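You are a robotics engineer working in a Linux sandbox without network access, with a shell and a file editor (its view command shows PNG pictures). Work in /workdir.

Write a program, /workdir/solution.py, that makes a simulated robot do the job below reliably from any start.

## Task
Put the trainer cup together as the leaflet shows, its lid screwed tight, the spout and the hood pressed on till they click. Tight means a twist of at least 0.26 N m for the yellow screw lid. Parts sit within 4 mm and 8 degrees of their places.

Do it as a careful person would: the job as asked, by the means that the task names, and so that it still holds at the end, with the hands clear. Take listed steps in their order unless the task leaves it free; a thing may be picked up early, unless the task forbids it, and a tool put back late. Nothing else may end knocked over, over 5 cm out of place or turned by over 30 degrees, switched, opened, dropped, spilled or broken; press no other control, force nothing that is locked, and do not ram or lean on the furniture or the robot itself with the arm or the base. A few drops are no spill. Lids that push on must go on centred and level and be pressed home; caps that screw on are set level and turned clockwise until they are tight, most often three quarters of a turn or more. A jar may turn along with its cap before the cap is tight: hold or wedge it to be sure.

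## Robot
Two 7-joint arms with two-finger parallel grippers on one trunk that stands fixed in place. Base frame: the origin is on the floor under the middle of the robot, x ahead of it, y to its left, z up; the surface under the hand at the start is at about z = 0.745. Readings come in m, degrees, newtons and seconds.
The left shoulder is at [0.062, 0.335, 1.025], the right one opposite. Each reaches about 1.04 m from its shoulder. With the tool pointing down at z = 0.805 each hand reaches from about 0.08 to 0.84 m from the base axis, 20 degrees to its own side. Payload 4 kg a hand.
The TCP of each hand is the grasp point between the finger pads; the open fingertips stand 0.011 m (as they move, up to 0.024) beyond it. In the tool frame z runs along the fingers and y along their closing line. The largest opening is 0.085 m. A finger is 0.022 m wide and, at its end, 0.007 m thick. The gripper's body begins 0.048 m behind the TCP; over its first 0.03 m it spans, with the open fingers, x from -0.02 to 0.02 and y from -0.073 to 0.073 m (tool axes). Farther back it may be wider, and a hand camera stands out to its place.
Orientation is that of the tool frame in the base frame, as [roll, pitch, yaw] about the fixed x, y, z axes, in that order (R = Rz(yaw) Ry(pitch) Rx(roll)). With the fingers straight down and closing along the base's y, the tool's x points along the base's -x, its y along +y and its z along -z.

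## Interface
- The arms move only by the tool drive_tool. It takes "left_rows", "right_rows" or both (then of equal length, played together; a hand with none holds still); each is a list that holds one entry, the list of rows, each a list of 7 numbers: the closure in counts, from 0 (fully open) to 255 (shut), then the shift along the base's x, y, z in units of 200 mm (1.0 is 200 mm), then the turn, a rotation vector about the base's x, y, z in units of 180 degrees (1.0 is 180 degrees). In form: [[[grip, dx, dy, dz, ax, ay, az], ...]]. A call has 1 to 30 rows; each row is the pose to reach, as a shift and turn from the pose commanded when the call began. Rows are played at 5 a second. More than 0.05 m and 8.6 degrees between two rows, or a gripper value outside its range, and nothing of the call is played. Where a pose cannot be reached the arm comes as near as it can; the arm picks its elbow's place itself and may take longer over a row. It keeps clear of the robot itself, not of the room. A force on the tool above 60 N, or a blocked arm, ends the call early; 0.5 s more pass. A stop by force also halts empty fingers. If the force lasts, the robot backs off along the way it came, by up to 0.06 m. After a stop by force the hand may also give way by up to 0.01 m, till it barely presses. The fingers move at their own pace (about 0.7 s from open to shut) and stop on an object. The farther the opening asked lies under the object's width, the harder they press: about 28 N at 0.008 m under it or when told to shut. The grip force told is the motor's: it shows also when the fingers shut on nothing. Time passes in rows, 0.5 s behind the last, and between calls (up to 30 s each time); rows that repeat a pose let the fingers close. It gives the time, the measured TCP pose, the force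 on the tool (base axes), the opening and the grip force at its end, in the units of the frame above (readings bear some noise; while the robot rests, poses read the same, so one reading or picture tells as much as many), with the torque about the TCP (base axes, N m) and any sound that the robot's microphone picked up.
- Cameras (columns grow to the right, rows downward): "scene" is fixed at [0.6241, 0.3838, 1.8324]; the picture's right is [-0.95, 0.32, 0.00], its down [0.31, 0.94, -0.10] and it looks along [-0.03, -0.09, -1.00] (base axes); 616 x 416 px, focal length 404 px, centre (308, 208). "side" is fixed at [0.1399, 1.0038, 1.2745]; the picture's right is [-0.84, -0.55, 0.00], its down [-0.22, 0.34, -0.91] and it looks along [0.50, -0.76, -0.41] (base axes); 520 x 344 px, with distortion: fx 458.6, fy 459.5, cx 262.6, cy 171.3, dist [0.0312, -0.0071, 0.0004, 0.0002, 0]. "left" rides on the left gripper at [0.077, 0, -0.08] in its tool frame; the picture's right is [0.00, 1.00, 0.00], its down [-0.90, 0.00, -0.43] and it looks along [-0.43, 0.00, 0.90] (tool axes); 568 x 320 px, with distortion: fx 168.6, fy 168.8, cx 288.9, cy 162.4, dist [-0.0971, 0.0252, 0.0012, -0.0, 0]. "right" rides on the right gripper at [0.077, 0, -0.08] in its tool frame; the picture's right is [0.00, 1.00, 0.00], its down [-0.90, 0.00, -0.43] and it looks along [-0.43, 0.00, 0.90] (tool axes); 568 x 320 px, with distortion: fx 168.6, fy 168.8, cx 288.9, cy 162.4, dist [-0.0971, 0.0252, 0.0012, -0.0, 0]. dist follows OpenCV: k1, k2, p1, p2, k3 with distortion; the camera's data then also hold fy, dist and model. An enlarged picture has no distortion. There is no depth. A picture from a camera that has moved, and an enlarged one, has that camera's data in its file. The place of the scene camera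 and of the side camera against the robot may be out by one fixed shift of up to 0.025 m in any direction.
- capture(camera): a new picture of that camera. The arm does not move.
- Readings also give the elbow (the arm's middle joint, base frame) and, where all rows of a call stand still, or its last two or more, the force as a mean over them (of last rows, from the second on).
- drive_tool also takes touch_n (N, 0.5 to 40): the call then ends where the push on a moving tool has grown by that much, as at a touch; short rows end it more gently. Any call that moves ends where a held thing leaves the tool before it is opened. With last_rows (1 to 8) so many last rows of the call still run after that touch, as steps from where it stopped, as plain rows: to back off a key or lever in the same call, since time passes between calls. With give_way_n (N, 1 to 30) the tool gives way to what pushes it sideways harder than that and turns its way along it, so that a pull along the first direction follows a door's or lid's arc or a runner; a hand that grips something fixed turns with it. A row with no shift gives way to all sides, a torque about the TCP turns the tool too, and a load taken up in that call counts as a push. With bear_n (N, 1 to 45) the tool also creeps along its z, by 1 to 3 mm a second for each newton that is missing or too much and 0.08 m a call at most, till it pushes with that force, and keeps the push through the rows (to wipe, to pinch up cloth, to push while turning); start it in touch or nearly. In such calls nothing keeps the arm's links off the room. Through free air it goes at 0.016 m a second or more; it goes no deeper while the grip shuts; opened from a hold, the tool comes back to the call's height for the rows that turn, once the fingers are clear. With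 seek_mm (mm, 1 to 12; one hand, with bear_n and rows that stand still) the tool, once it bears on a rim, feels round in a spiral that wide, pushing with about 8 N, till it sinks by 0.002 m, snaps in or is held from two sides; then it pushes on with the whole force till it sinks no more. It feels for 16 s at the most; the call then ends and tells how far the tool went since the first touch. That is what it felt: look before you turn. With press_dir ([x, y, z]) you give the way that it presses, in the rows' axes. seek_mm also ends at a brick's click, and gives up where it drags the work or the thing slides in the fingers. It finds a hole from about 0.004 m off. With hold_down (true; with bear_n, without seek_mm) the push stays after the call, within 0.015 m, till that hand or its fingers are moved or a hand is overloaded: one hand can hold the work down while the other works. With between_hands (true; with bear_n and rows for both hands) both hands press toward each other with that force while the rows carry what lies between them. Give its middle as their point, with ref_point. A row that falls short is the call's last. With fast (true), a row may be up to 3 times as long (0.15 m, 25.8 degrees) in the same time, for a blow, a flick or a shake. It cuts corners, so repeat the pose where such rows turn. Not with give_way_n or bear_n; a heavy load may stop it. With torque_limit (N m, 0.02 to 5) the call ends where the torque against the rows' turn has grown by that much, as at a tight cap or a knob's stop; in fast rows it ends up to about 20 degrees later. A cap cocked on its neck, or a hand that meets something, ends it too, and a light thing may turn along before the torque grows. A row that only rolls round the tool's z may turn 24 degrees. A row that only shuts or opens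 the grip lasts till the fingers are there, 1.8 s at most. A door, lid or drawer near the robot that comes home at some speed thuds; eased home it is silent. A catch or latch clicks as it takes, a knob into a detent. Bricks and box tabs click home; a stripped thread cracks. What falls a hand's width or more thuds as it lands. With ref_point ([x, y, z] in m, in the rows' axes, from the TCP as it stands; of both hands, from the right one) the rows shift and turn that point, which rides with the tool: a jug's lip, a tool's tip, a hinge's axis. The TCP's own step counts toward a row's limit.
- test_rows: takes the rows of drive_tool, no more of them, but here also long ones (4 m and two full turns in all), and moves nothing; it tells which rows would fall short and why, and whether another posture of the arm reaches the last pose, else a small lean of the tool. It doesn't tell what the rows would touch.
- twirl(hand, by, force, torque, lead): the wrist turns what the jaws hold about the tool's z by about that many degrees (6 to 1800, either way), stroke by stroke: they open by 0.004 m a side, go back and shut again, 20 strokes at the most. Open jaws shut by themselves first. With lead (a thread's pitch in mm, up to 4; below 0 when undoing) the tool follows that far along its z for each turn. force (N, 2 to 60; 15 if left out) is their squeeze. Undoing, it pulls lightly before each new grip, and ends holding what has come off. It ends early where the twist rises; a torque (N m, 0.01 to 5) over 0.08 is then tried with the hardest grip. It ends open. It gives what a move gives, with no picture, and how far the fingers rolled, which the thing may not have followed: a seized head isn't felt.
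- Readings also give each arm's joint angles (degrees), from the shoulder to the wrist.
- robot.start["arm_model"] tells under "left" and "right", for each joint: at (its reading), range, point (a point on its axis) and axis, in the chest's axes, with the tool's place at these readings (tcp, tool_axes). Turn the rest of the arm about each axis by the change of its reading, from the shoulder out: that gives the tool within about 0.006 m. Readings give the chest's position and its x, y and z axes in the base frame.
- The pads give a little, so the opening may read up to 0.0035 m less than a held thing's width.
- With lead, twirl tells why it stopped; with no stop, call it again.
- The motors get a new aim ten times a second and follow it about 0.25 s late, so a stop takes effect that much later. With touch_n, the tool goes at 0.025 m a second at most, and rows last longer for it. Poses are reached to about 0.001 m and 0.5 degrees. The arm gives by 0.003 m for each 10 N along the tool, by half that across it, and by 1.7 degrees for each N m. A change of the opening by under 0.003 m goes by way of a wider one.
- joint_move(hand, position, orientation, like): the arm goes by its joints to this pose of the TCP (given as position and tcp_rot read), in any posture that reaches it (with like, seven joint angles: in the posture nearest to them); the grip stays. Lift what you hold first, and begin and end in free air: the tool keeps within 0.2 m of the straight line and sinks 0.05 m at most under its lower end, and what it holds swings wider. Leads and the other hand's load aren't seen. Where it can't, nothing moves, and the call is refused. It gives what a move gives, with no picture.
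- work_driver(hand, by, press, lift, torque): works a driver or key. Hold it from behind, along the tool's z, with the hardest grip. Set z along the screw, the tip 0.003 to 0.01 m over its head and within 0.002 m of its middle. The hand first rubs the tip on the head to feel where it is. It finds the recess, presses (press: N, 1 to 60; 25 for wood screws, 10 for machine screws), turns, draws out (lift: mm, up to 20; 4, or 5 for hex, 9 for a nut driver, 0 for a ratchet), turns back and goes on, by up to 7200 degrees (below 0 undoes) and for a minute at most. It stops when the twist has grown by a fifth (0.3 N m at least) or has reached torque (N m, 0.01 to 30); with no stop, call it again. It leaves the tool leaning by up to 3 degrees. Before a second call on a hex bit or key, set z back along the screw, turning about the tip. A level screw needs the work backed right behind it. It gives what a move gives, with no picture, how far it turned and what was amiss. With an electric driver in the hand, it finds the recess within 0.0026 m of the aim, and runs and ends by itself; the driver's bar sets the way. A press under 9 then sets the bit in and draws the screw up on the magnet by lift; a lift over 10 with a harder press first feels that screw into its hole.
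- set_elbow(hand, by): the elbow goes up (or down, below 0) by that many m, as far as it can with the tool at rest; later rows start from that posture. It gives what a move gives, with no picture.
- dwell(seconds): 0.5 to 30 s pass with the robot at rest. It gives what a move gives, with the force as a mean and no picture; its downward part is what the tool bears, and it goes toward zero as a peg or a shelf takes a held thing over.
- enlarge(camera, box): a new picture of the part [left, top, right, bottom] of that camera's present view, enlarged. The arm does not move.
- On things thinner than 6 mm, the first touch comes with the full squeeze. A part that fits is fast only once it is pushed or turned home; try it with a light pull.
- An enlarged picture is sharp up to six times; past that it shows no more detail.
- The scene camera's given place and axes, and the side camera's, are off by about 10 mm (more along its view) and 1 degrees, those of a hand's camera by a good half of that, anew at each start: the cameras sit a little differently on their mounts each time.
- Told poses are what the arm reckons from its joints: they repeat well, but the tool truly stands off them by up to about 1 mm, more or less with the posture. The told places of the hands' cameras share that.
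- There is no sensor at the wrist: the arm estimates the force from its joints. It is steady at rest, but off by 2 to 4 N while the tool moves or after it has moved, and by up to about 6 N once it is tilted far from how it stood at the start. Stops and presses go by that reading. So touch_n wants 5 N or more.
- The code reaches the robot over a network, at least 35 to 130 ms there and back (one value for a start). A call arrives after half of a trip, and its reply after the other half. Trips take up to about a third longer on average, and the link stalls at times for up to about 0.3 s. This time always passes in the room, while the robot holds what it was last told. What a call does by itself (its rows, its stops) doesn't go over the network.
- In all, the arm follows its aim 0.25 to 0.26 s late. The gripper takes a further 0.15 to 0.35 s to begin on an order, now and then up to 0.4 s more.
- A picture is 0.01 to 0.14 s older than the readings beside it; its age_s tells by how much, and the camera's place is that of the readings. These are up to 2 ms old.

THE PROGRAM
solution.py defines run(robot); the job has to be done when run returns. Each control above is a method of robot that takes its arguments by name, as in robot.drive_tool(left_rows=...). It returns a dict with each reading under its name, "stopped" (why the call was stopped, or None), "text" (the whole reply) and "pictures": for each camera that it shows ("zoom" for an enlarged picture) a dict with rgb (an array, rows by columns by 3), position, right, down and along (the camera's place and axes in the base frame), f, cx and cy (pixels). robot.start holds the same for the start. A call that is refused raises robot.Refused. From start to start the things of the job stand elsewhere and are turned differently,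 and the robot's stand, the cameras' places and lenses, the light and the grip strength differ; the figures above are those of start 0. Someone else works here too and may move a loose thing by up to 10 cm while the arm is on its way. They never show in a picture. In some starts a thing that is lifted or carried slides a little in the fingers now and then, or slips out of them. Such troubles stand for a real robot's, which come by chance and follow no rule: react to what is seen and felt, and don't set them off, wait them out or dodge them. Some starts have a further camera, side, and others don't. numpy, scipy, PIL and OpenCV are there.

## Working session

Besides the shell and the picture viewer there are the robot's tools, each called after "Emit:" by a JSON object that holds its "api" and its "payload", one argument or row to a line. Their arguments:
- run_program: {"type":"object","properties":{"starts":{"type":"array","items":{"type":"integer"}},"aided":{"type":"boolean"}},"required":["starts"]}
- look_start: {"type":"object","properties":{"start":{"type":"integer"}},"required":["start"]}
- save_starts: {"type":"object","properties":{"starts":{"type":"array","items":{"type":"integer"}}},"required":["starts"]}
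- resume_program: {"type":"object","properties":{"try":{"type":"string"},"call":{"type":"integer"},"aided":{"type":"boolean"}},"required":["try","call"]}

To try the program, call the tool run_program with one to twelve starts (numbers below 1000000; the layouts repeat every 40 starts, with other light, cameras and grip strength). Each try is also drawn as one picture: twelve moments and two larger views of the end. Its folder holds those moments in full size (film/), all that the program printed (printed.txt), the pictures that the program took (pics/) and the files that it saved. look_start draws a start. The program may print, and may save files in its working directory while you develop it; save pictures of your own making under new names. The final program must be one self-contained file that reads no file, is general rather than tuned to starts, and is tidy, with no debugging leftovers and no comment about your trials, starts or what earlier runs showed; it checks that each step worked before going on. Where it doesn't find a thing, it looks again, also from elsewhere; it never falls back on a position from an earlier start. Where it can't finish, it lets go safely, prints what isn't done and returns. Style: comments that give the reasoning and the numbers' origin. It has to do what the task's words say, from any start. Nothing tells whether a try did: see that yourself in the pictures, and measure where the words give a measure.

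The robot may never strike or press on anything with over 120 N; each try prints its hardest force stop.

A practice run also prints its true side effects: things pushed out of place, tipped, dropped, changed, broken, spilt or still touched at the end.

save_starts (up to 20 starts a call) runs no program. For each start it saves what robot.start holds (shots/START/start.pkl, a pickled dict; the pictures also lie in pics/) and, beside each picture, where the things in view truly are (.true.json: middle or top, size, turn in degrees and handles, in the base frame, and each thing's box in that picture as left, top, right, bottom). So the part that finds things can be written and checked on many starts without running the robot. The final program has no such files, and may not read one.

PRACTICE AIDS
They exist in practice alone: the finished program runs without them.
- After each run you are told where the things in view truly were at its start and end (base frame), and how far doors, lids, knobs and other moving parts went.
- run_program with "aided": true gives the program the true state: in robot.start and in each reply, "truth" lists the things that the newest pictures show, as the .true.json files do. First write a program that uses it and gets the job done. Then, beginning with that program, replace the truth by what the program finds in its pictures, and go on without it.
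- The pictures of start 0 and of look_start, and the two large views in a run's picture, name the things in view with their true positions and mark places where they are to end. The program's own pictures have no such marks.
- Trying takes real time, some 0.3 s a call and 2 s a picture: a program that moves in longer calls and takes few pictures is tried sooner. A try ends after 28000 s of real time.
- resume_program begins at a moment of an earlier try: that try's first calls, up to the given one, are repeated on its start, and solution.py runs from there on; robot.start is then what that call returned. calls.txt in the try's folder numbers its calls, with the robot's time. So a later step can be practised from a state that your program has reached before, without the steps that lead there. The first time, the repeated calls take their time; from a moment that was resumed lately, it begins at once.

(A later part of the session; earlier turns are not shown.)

Emit:
{"api": "run_program", "payload": {
  "starts": [211,212,214,215,216,218,219,220,221,222,223,224],
  "aided": false
}}

```text
start 211: the program ran to its end; ended at 474 s after 309 calls; force stops 0; side effects: none; picture: runs/055_start211/film.png
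truly, at the start (base frame, m): blue trainer cup middle [0.67, 0.336, 0.799], turned -121.0 degrees; orange handle ring middle [0.508, 0.638, 0.775], turned 21.0 degrees; green fruit basket middle [0.66, 0.586, 0.78], turned 81.0 degrees; white inner straw middle [0.642, 0.531, 0.813], turned 87.0 degrees; pink seal ring middle [0.599, 0.242, 0.751], turned 34.0 degrees; yellow screw lid middle [0.509, 0.289, 0.767], turned 57.0 degrees; teal spout middle [0.459, 0.052, 0.763], turned 178.0 degrees; purple hood middle [0.644, -0.017, 0.768], turned 114.0 degrees; white tray middle [0.611, 0.115, 0.751], turned -90.0 degrees; cream tray middle [0.599, 0.578, 0.764], turned -93.0 degrees
truly, at the end (base frame, m): blue trainer cup middle [0.33, 0.21, 0.799], turned -10.0 degrees; orange handle ring middle [0.33, 0.21, 0.809], turned -10.0 degrees; green fruit basket middle [0.331, 0.209, 0.83], turned 38.0 degrees; white inner straw middle [0.33, 0.21, 0.817], turned 58.0 degrees; pink seal ring middle [0.331, 0.209, 0.862], turned 112.0 degrees; yellow screw lid middle [0.33, 0.21, 0.862], turned -136.0 degrees; teal spout middle [0.33, 0.21, 0.89], turned -148.0 degrees; purple hood middle [0.33, 0.21, 0.895], turned 145.0 degrees; cream tray middle [0.599, 0.578, 0.764], turned -93.0 degrees; trainer cup leaflet middle [0.846, 0.3, 0.878], turned -91.0 degrees; white tray middle [0.611, 0.115, 0.751], turned -90.0 degrees
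The trainer cup is together.

start 212: the program ran to its end; ended at 454 s after 289 calls; force stops 0; side effects: none; picture: runs/055_start212/film.png
truly, at the start (base frame, m): blue trainer cup middle [0.723, 0.432, 0.799], turned -135.0 degrees; orange handle ring middle [0.615, 0.513, 0.775], turned -75.0 degrees; green fruit basket middle [0.63, 0.65, 0.78], turned 30.0 degrees; white inner straw middle [0.716, 0.547, 0.813], turned 91.0 degrees; pink seal ring middle [0.694, 0.104, 0.755], turned -167.0 degrees; yellow screw lid middle [0.558, 0.327, 0.767], turned 120.0 degrees; teal spout middle [0.627, 0.111, 0.767], turned -148.0 degrees; purple hood middle [0.719, 0.314, 0.768], turned -153.0 degrees; cream tray middle [0.671, 0.592, 0.764], turned -89.0 degrees
truly, at the end (base frame, m): blue trainer cup middle [0.394, 0.211, 0.799], turned -8.0 degrees; orange handle ring middle [0.394, 0.212, 0.809], turned -7.0 degrees; green fruit basket middle [0.393, 0.212, 0.83], turned -9.0 degrees; white inner straw middle [0.392, 0.213, 0.817], turned 62.0 degrees; pink seal ring middle [0.393, 0.212, 0.862], turned -110.0 degrees; yellow screw lid middle [0.394, 0.211, 0.862], turned -81.0 degrees; teal spout middle [0.394, 0.211, 0.89], turned -126.0 degrees; purple hood middle [0.394, 0.211, 0.895], turned -151.0 degrees; cream tray middle [0.671, 0.592, 0.764], turned -89.0 degrees; white tray middle [0.661, 0.165, 0.751], turned -90.0 degrees
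The trainer cup is together.

start 214: the program ran to its end; ended at 490 s after 314 calls; force stops 0; side effects: none; picture: runs/055_start214/film.png
truly, at the start (base frame, m): blue trainer cup middle [0.698, 0.317, 0.799], turned 83.0 degrees; orange handle ring middle [0.598, 0.385, 0.775], turned -74.0 degrees; green fruit basket middle [0.682, 0.532, 0.78], turned 171.0 degrees; white inner straw middle [0.704, 0.474, 0.813], turned 104.0 degrees; pink seal ring middle [0.697, 0.199, 0.751], turned -88.0 degrees; yellow screw lid middle [0.63, 0.057, 0.771], turned 5.0 degrees; teal spout middle [0.643, -0.057, 0.763], turned -78.0 degrees; purple hood middle [0.515, 0.122, 0.768], turned -72.0 degrees; white tray middle [0.661, 0.065, 0.751], turned -90.0 degrees; cream tray middle [0.65, 0.506, 0.764], turned -76.0 degrees
truly, at the end (base frame, m): blue trainer cup middle [0.378, 0.213, 0.799], turned -2.0 degrees; orange handle ring middle [0.378, 0.212, 0.809], turned -2.0 degrees; green fruit basket middle [0.378, 0.213, 0.83], turned -169.0 degrees; white inner straw middle [0.378, 0.213, 0.817], turned 89.0 degrees; pink seal ring middle [0.379, 0.213, 0.862], turned -11.0 degrees; yellow screw lid middle [0.378, 0.213, 0.862], turned -162.0 degrees; teal spout middle [0.378, 0.213, 0.89], turned -44.0 degrees; purple hood middle [0.378, 0.213, 0.895], turned -46.0 degrees; cream tray middle [0.65, 0.506, 0.764], turned -76.0 degrees
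The trainer cup is together.

start 215: the program ran to its end; ended at 419 s after 269 calls; force stops 0; side effects: none; picture: runs/055_start215/film.png
truly, at the start (base frame, m): blue trainer cup middle [0.681, 0.392, 0.799], turned 160.0 degrees; orange handle ring middle [0.462, 0.573, 0.773], turned -111.0 degrees; green fruit basket middle [0.595, 0.609, 0.78], turned -32.0 degrees; white inner straw middle [0.656, 0.55, 0.813], turned 90.0 degrees; pink seal ring middle [0.547, 0.162, 0.755], turned -77.0 degrees; yellow screw lid middle [0.658, 0.025, 0.767], turned -36.0 degrees; teal spout middle [0.6, 0.239, 0.767], turned 82.0 degrees; purple hood middle [0.535, 0.412, 0.768], turned 61.0 degrees; white tray middle [0.611, 0.165, 0.751], turned -90.0 degrees; cream tray middle [0.611, 0.595, 0.764], turned -90.0 degrees
truly, at the end (base frame, m): blue trainer cup middle [0.336, 0.208, 0.799], turned -1.0 degrees; orange handle ring middle [0.336, 0.208, 0.809], turned 179.0 degrees; green fruit basket middle [0.336, 0.207, 0.83], turned -50.0 degrees; white inner straw middle [0.336, 0.208, 0.817], turned 72.0 degrees; pink seal ring middle [0.336, 0.207, 0.862], turned -59.0 degrees; yellow screw lid middle [0.336, 0.208, 0.862], turned 159.0 degrees; teal spout middle [0.336, 0.208, 0.89], turned 93.0 degrees; purple hood middle [0.336, 0.208, 0.895], turned 52.0 degrees; cream tray middle [0.611, 0.595, 0.764], turned -90.0 degrees; white tray middle [0.611, 0.165, 0.751], turned -90.0 degrees; trainer cup leaflet middle [0.841, 0.344, 0.878], turned -92.0 degrees
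The trainer cup is together.

start 216: the program ran to its end; ended at 496 s after 293 calls; force stops 0; side effects: none; picture: runs/055_start216/film.png
truly, at the start (base frame, m): blue trainer cup middle [0.576, 0.175, 0.799], turned -141.0 degrees; orange handle ring middle [0.451, 0.371, 0.775], turned 176.0 degrees; green fruit basket middle [0.567, 0.3, 0.777], turned -101.0 degrees; white inner straw middle [0.606, 0.4, 0.813], turned 90.0 degrees; pink seal ring middle [0.614, 0.05, 0.755], turned -29.0 degrees; yellow screw lid middle [0.523, -0.063, 0.771], turned 32.0 degrees; teal spout middle [0.416, 0.088, 0.763], turned -114.0 degrees; purple hood middle [0.452, 0.265, 0.768], turned -53.0 degrees; cream tray middle [0.561, 0.445, 0.764], turned -90.0 degrees; white tray middle [0.564, -0.001, 0.751], turned -91.0 degrees; trainer cup leaflet middle [0.795, 0.212, 0.878], turned -90.0 degrees
truly, at the end (base frame, m): blue trainer cup middle [0.281, 0.21, 0.799], turned -12.0 degrees; orange handle ring middle [0.281, 0.21, 0.809], turned 168.0 degrees; green fruit basket middle [0.281, 0.21, 0.83], turned -110.0 degrees; white inner straw middle [0.281, 0.21, 0.817], turned 71.0 degrees; pink seal ring middle [0.281, 0.209, 0.862], turned 25.0 degrees; yellow screw lid middle [0.281, 0.21, 0.862], turned -129.0 degrees; teal spout middle [0.281, 0.21, 0.89], turned -79.0 degrees; purple hood middle [0.281, 0.21, 0.895], turned -43.0 degrees; cream tray middle [0.561, 0.445, 0.764], turned -90.0 degrees; trainer cup leaflet middle [0.795, 0.212, 0.878], turned -90.0 degrees
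The trainer cup is together.

start 218: the program ran to its end; ended at 484 s after 299 calls; force stops 0; side effects: none; picture: runs/055_start218/film.png
truly, at the start (base frame, m): blue trainer cup middle [0.576, 0.204, 0.799], turned 106.0 degrees; orange handle ring middle [0.452, 0.377, 0.775], turned 44.0 degrees; green fruit basket middle [0.5, 0.493, 0.78], turned -55.0 degrees; white inner straw middle [0.63, 0.435, 0.813], turned 88.0 degrees; pink seal ring middle [0.559, -0.104, 0.754], turned -27.0 degrees; yellow screw lid middle [0.682, -0.033, 0.771], turned -54.0 degrees; teal spout middle [0.583, 0.305, 0.763], turned -53.0 degrees; purple hood middle [0.536, 0.054, 0.772], turned -90.0 degrees; cream tray middle [0.586, 0.482, 0.764], turned -92.0 degrees; white tray middle [0.611, 0.015, 0.751], turned -90.0 degrees
truly, at the end (base frame, m): blue trainer cup middle [0.338, 0.213, 0.799], turned -2.0 degrees; orange handle ring middle [0.339, 0.212, 0.809], turned -3.0 degrees; green fruit basket middle [0.339, 0.213, 0.83], turned -79.0 degrees; white inner straw middle [0.339, 0.214, 0.817], turned 74.0 degrees; pink seal ring middle [0.339, 0.213, 0.862], turned -42.0 degrees; yellow screw lid middle [0.338, 0.213, 0.862], turned 141.0 degrees; teal spout middle [0.338, 0.213, 0.89], turned -50.0 degrees; purple hood middle [0.338, 0.213, 0.895], turned -60.0 degrees; cream tray middle [0.586, 0.482, 0.764], turned -92.0 degrees; trainer cup leaflet middle [0.842, 0.238, 0.878], turned -90.0 degrees
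The trainer cup is together.

start 219: the program ran to its end; ended at 432 s after 272 calls; force stops 0; side effects: none; picture: runs/055_start219/film.png
truly, at the start (base frame, m): blue trainer cup middle [0.588, 0.296, 0.799], turned -52.0 degrees; orange handle ring middle [0.583, 0.525, 0.777], turned -63.0 degrees; green fruit basket middle [0.728, 0.497, 0.78], turned 7.0 degrees; white inner straw middle [0.679, 0.43, 0.813], turned 85.0 degrees; pink seal ring middle [0.518, 0.178, 0.751], turned -39.0 degrees; yellow screw lid middle [0.69, 0.213, 0.767], turned 23.0 degrees; teal spout middle [0.737, 0.309, 0.763], turned 133.0 degrees; purple hood middle [0.738, 0.039, 0.772], turned -22.0 degrees; cream tray middle [0.638, 0.479, 0.764], turned -95.0 degrees; white tray middle [0.661, 0.065, 0.751], turned -90.0 degrees
truly, at the end (base frame, m): blue trainer cup middle [0.381, 0.21, 0.799], turned -4.0 degrees; orange handle ring middle [0.381, 0.21, 0.809], turned -4.0 degrees; green fruit basket middle [0.381, 0.21, 0.83], turned -9.0 degrees; white inner straw middle [0.381, 0.21, 0.817], turned 72.0 degrees; pink seal ring middle [0.382, 0.209, 0.862], turned -24.0 degrees; yellow screw lid middle [0.381, 0.21, 0.862], turned -161.0 degrees; teal spout middle [0.381, 0.21, 0.89], turned 136.0 degrees; purple hood middle [0.381, 0.21, 0.895], turned 1.0 degrees; cream tray middle [0.638, 0.479, 0.764], turned -95.0 degrees
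The trainer cup is together.

start 220: the program ran to its end; ended at 428 s after 269 calls; force stops 0; side effects: none; picture: runs/055_start220/film.png
truly, at the start (base frame, m): blue trainer cup middle [0.619, 0.345, 0.799], turned 91.0 degrees; orange handle ring middle [0.474, 0.475, 0.773], turned -10.0 degrees; green fruit basket middle [0.645, 0.661, 0.78], turned 111.0 degrees; white inner straw middle [0.597, 0.57, 0.813], turned 72.0 degrees; pink seal ring middle [0.59, 0.108, 0.755], turned 152.0 degrees; yellow screw lid middle [0.499, 0.388, 0.767], turned 89.0 degrees; teal spout middle [0.519, 0.15, 0.767], turned -174.0 degrees; purple hood middle [0.592, 0.027, 0.768], turned 111.0 degrees; white tray middle [0.611, 0.165, 0.751], turned -90.0 degrees; cream tray middle [0.567, 0.627, 0.764], turned -108.0 degrees
truly, at the end (base frame, m): blue trainer cup middle [0.333, 0.21, 0.799], turned -2.0 degrees; orange handle ring middle [0.334, 0.21, 0.809], turned -2.0 degrees; green fruit basket middle [0.334, 0.211, 0.83], turned 79.0 degrees; white inner straw middle [0.334, 0.212, 0.817], turned 48.0 degrees; pink seal ring middle [0.334, 0.211, 0.862], turned -138.0 degrees; yellow screw lid middle [0.333, 0.21, 0.862], turned -112.0 degrees; teal spout middle [0.333, 0.21, 0.89], turned -157.0 degrees; purple hood middle [0.333, 0.21, 0.895], turned 141.0 degrees; cream tray middle [0.567, 0.627, 0.764], turned -108.0 degrees; white tray middle [0.611, 0.165, 0.751], turned -90.0 degrees; trainer cup leaflet middle [0.835, 0.357, 0.878], turned -90.0 degrees
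The trainer cup is together.

start 221: the program ran to its end; ended at 515 s after 329 calls; force stops 0; side effects: none; picture: runs/055_start221/film.png
truly, at the start (base frame, m): blue trainer cup middle [0.742, 0.236, 0.799], turned 125.0 degrees; orange handle ring middle [0.785, 0.582, 0.773], turned 95.0 degrees; green fruit basket middle [0.568, 0.338, 0.777], turned -32.0 degrees; white inner straw middle [0.706, 0.45, 0.813], turned 90.0 degrees; pink seal ring middle [0.641, 0.208, 0.751], turned 90.0 degrees; yellow screw lid middle [0.595, 0.063, 0.771], turned 103.0 degrees; teal spout middle [0.47, -0.016, 0.763], turned 0.0 degrees; purple hood middle [0.73, 0.123, 0.772], turned 15.0 degrees; cream tray middle [0.661, 0.495, 0.764], turned -90.0 degrees; white tray middle [0.661, 0.065, 0.751], turned -90.0 degrees; trainer cup leaflet middle [0.894, 0.28, 0.878], turned -90.0 degrees
truly, at the end (base frame, m): blue trainer cup middle [0.363, 0.21, 0.799], turned -11.0 degrees; orange handle ring middle [0.362, 0.211, 0.809], turned 170.0 degrees; green fruit basket middle [0.362, 0.211, 0.83], turned -47.0 degrees; white inner straw middle [0.362, 0.21, 0.817], turned 66.0 degrees; pink seal ring middle [0.361, 0.211, 0.862], turned 137.0 degrees; yellow screw lid middle [0.363, 0.21, 0.862], turned -75.0 degrees; teal spout middle [0.363, 0.21, 0.89], turned 27.0 degrees; purple hood middle [0.363, 0.21, 0.895], turned 34.0 degrees; cream tray middle [0.661, 0.495, 0.764], turned -90.0 degrees
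While putting on the spout: the left hand was stopped in row 11 (left hand): the held thing left the tool; the commanded pose is now the measured one.
The trainer cup is together.

start 222: the program ran to its end; ended at 581 s after 358 calls; force stops 0; side effects: none; picture: runs/055_start222/film.png
truly, at the start (base frame, m): blue trainer cup middle [0.692, 0.269, 0.799], turned -99.0 degrees; orange handle ring middle [0.584, 0.528, 0.775], turned 76.0 degrees; green fruit basket middle [0.559, 0.248, 0.777], turned 76.0 degrees; white inner straw middle [0.712, 0.409, 0.813], turned 93.0 degrees; pink seal ring middle [0.527, 0.142, 0.751], turned 105.0 degrees; yellow screw lid middle [0.682, -0.055, 0.771], turned -111.0 degrees; teal spout middle [0.766, 0.193, 0.763], turned -178.0 degrees; purple hood middle [0.697, 0.164, 0.768], turned 136.0 degrees; cream tray middle [0.665, 0.451, 0.764], turned -87.0 degrees; white tray middle [0.66, -0.004, 0.751], turned -91.0 degrees
truly, at the end (base frame, m): blue trainer cup middle [0.386, 0.21, 0.799], turned -1.0 degrees; orange handle ring middle [0.386, 0.211, 0.809], turned -2.0 degrees; green fruit basket middle [0.386, 0.211, 0.83], turned 83.0 degrees; white inner straw middle [0.386, 0.211, 0.817], turned 56.0 degrees; pink seal ring middle [0.386, 0.21, 0.862], turned 122.0 degrees; yellow screw lid middle [0.386, 0.21, 0.862], turned 88.0 degrees; teal spout middle [0.386, 0.21, 0.89], turned -162.0 degrees; purple hood middle [0.386, 0.21, 0.895], turned 151.0 degrees; cream tray middle [0.665, 0.451, 0.764], turned -87.0 degrees
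While standing the cup: the left hand was stopped in row 1 (left hand): the held thing left the tool; the commanded pose is now the measured one.
While putting on the spout: the left hand was stopped in row 19 (left hand): the held thing left the tool; the commanded pose is now the measured one.
The trainer cup is together.

start 223: the program ran to its end; ended at 514 s after 297 calls; force stops 0; side effects: none; picture: runs/055_start223/film.png
truly, at the start (base frame, m): blue trainer cup middle [0.57, 0.237, 0.799], turned -77.0 degrees; orange handle ring middle [0.522, 0.402, 0.775], turned -85.0 degrees; green fruit basket middle [0.509, 0.54, 0.78], turned -36.0 degrees; white inner straw middle [0.611, 0.451, 0.813], turned 92.0 degrees; pink seal ring middle [0.425, 0.148, 0.751], turned -112.0 degrees; yellow screw lid middle [0.473, 0.239, 0.767], turned -129.0 degrees; teal spout middle [0.42, -0.003, 0.763], turned 9.0 degrees; purple hood middle [0.592, -0.066, 0.768], turned 53.0 degrees; white tray middle [0.561, 0.065, 0.751], turned -90.0 degrees; cream tray middle [0.565, 0.495, 0.764], turned -88.0 degrees
truly, at the end (base frame, m): blue trainer cup middle [0.285, 0.211, 0.799], turned -7.0 degrees; orange handle ring middle [0.284, 0.211, 0.809], turned -7.0 degrees; green fruit basket middle [0.285, 0.211, 0.83], turned -68.0 degrees; white inner straw middle [0.284, 0.211, 0.817], turned 72.0 degrees; pink seal ring middle [0.285, 0.211, 0.862], turned -93.0 degrees; yellow screw lid middle [0.285, 0.211, 0.862], turned 45.0 degrees; teal spout middle [0.285, 0.211, 0.89], turned 53.0 degrees; purple hood middle [0.285, 0.211, 0.895], turned 90.0 degrees; cream tray middle [0.565, 0.495, 0.764], turned -88.0 degrees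; trainer cup leaflet middle [0.795, 0.247, 0.878], turned -90.0 degrees
The trainer cup is together.

start 224: the program ran to its end; ended at 451 s after 283 calls; force stops 0; side effects: none; picture: runs/055_start224/film.png
truly, at the start (base frame, m): blue trainer cup middle [0.581, 0.416, 0.799], turned 179.0 degrees; orange handle ring middle [0.452, 0.579, 0.775], turned 142.0 degrees; green fruit basket middle [0.519, 0.266, 0.777], turned 34.0 degrees; white inner straw middle [0.604, 0.53, 0.813], turned 95.0 degrees; pink seal ring middle [0.528, 0.081, 0.755], turned -4.0 degrees; yellow screw lid middle [0.45, 0.401, 0.767], turned -59.0 degrees; teal spout middle [0.445, 0.3, 0.763], turned -51.0 degrees; purple hood middle [0.516, -0.023, 0.768], turned -96.0 degrees; cream tray middle [0.556, 0.572, 0.764], turned -85.0 degrees; white tray middle [0.561, 0.115, 0.751], turned -90.0 degrees
truly, at the end (base frame, m): blue trainer cup middle [0.287, 0.212, 0.799], turned -5.0 degrees; orange handle ring middle [0.287, 0.212, 0.809], turned 175.0 degrees; green fruit basket middle [0.286, 0.212, 0.83], turned 26.0 degrees; white inner straw middle [0.286, 0.212, 0.817], turned 69.0 degrees; pink seal ring middle [0.287, 0.212, 0.862], turned 17.0 degrees; yellow screw lid middle [0.287, 0.212, 0.862], turned 95.0 degrees; teal spout middle [0.287, 0.212, 0.89], turned -68.0 degrees; purple hood middle [0.287, 0.212, 0.895], turned -58.0 degrees; cream tray middle [0.556, 0.572, 0.764], turned -85.0 degrees; trainer cup leaflet middle [0.797, 0.332, 0.878], turned -89.0 degrees; white tray middle [0.561, 0.115, 0.751], turned -90.0 degrees
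The trainer cup is together.
```

```bash
cd /workdir && md5sum solution.py && python3 -m py_compile solution.py && echo compiles && grep -n -i -E "truth|pickle|open\(|imwrite|\.save\(" solution.py; ls runs | tail -14; echo; tail -40 runs/055_start222/printed.txt; echo ----; tail -25 runs/055_start221/printed.txt
```

```text
204769f2ebc16b871a48071afa1a98a9  solution.py
compiles
054_start213
054_start217
055_start211
055_start212
055_start214
055_start215
055_start216
055_start218
055_start219
055_start220
055_start221
055_start222
055_start223
055_start224

While standing the cup: the left hand was stopped in row 1 (left hand): the held thing left the tool; the commanded pose is now the measured one.
While putting on the spout: the left hand was stopped in row 19 (left hand): the held thing left the tool; the commanded pose is now the measured one.
The trainer cup is together.
----
While putting on the spout: the left hand was stopped in row 11 (left hand): the held thing left the tool; the commanded pose is now the measured one.
The trainer cup is together.
```

View /workdir/runs/055_start222/film.png

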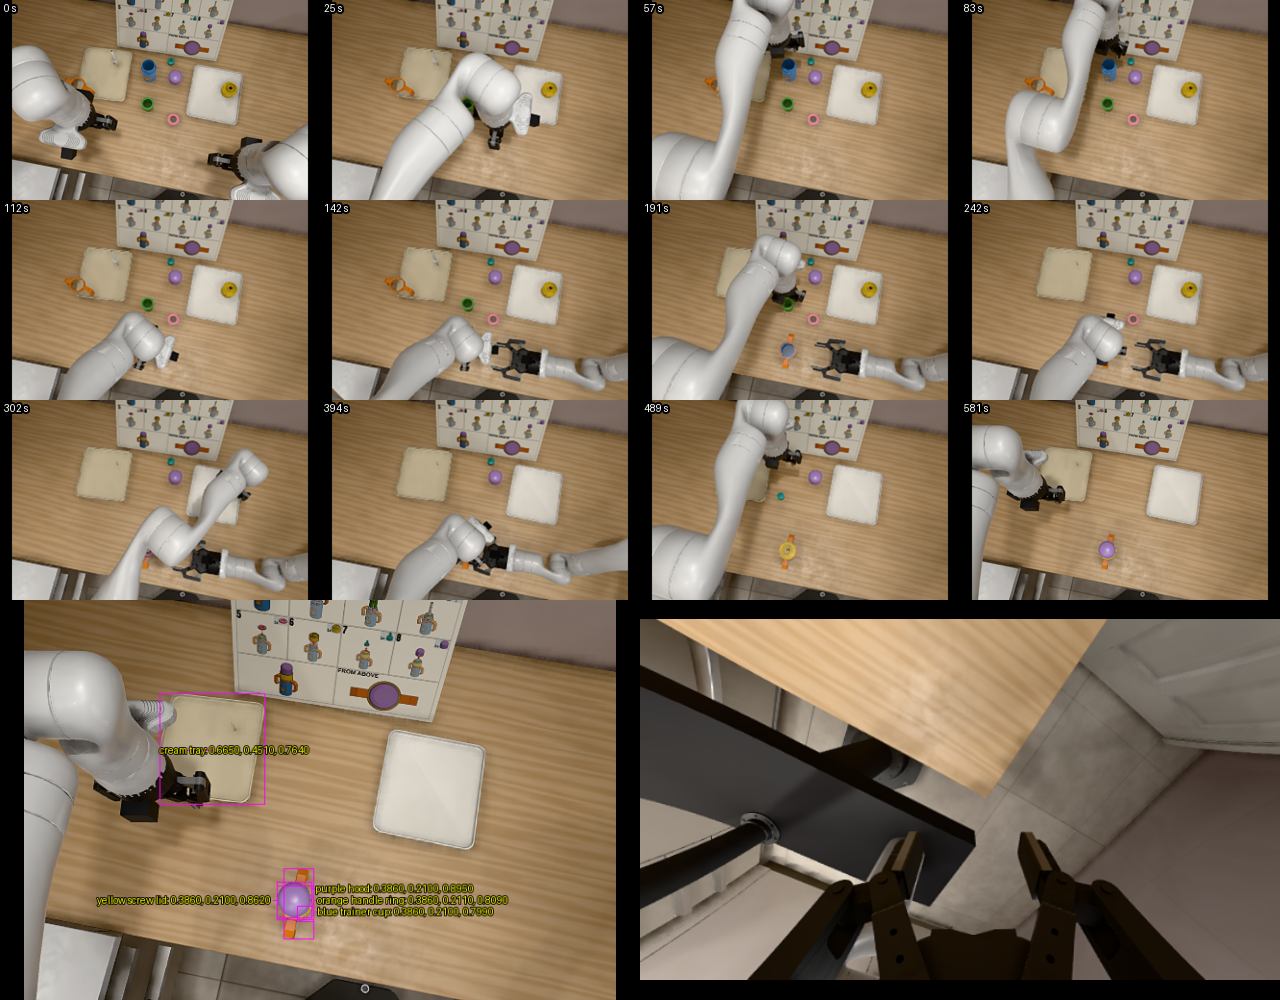

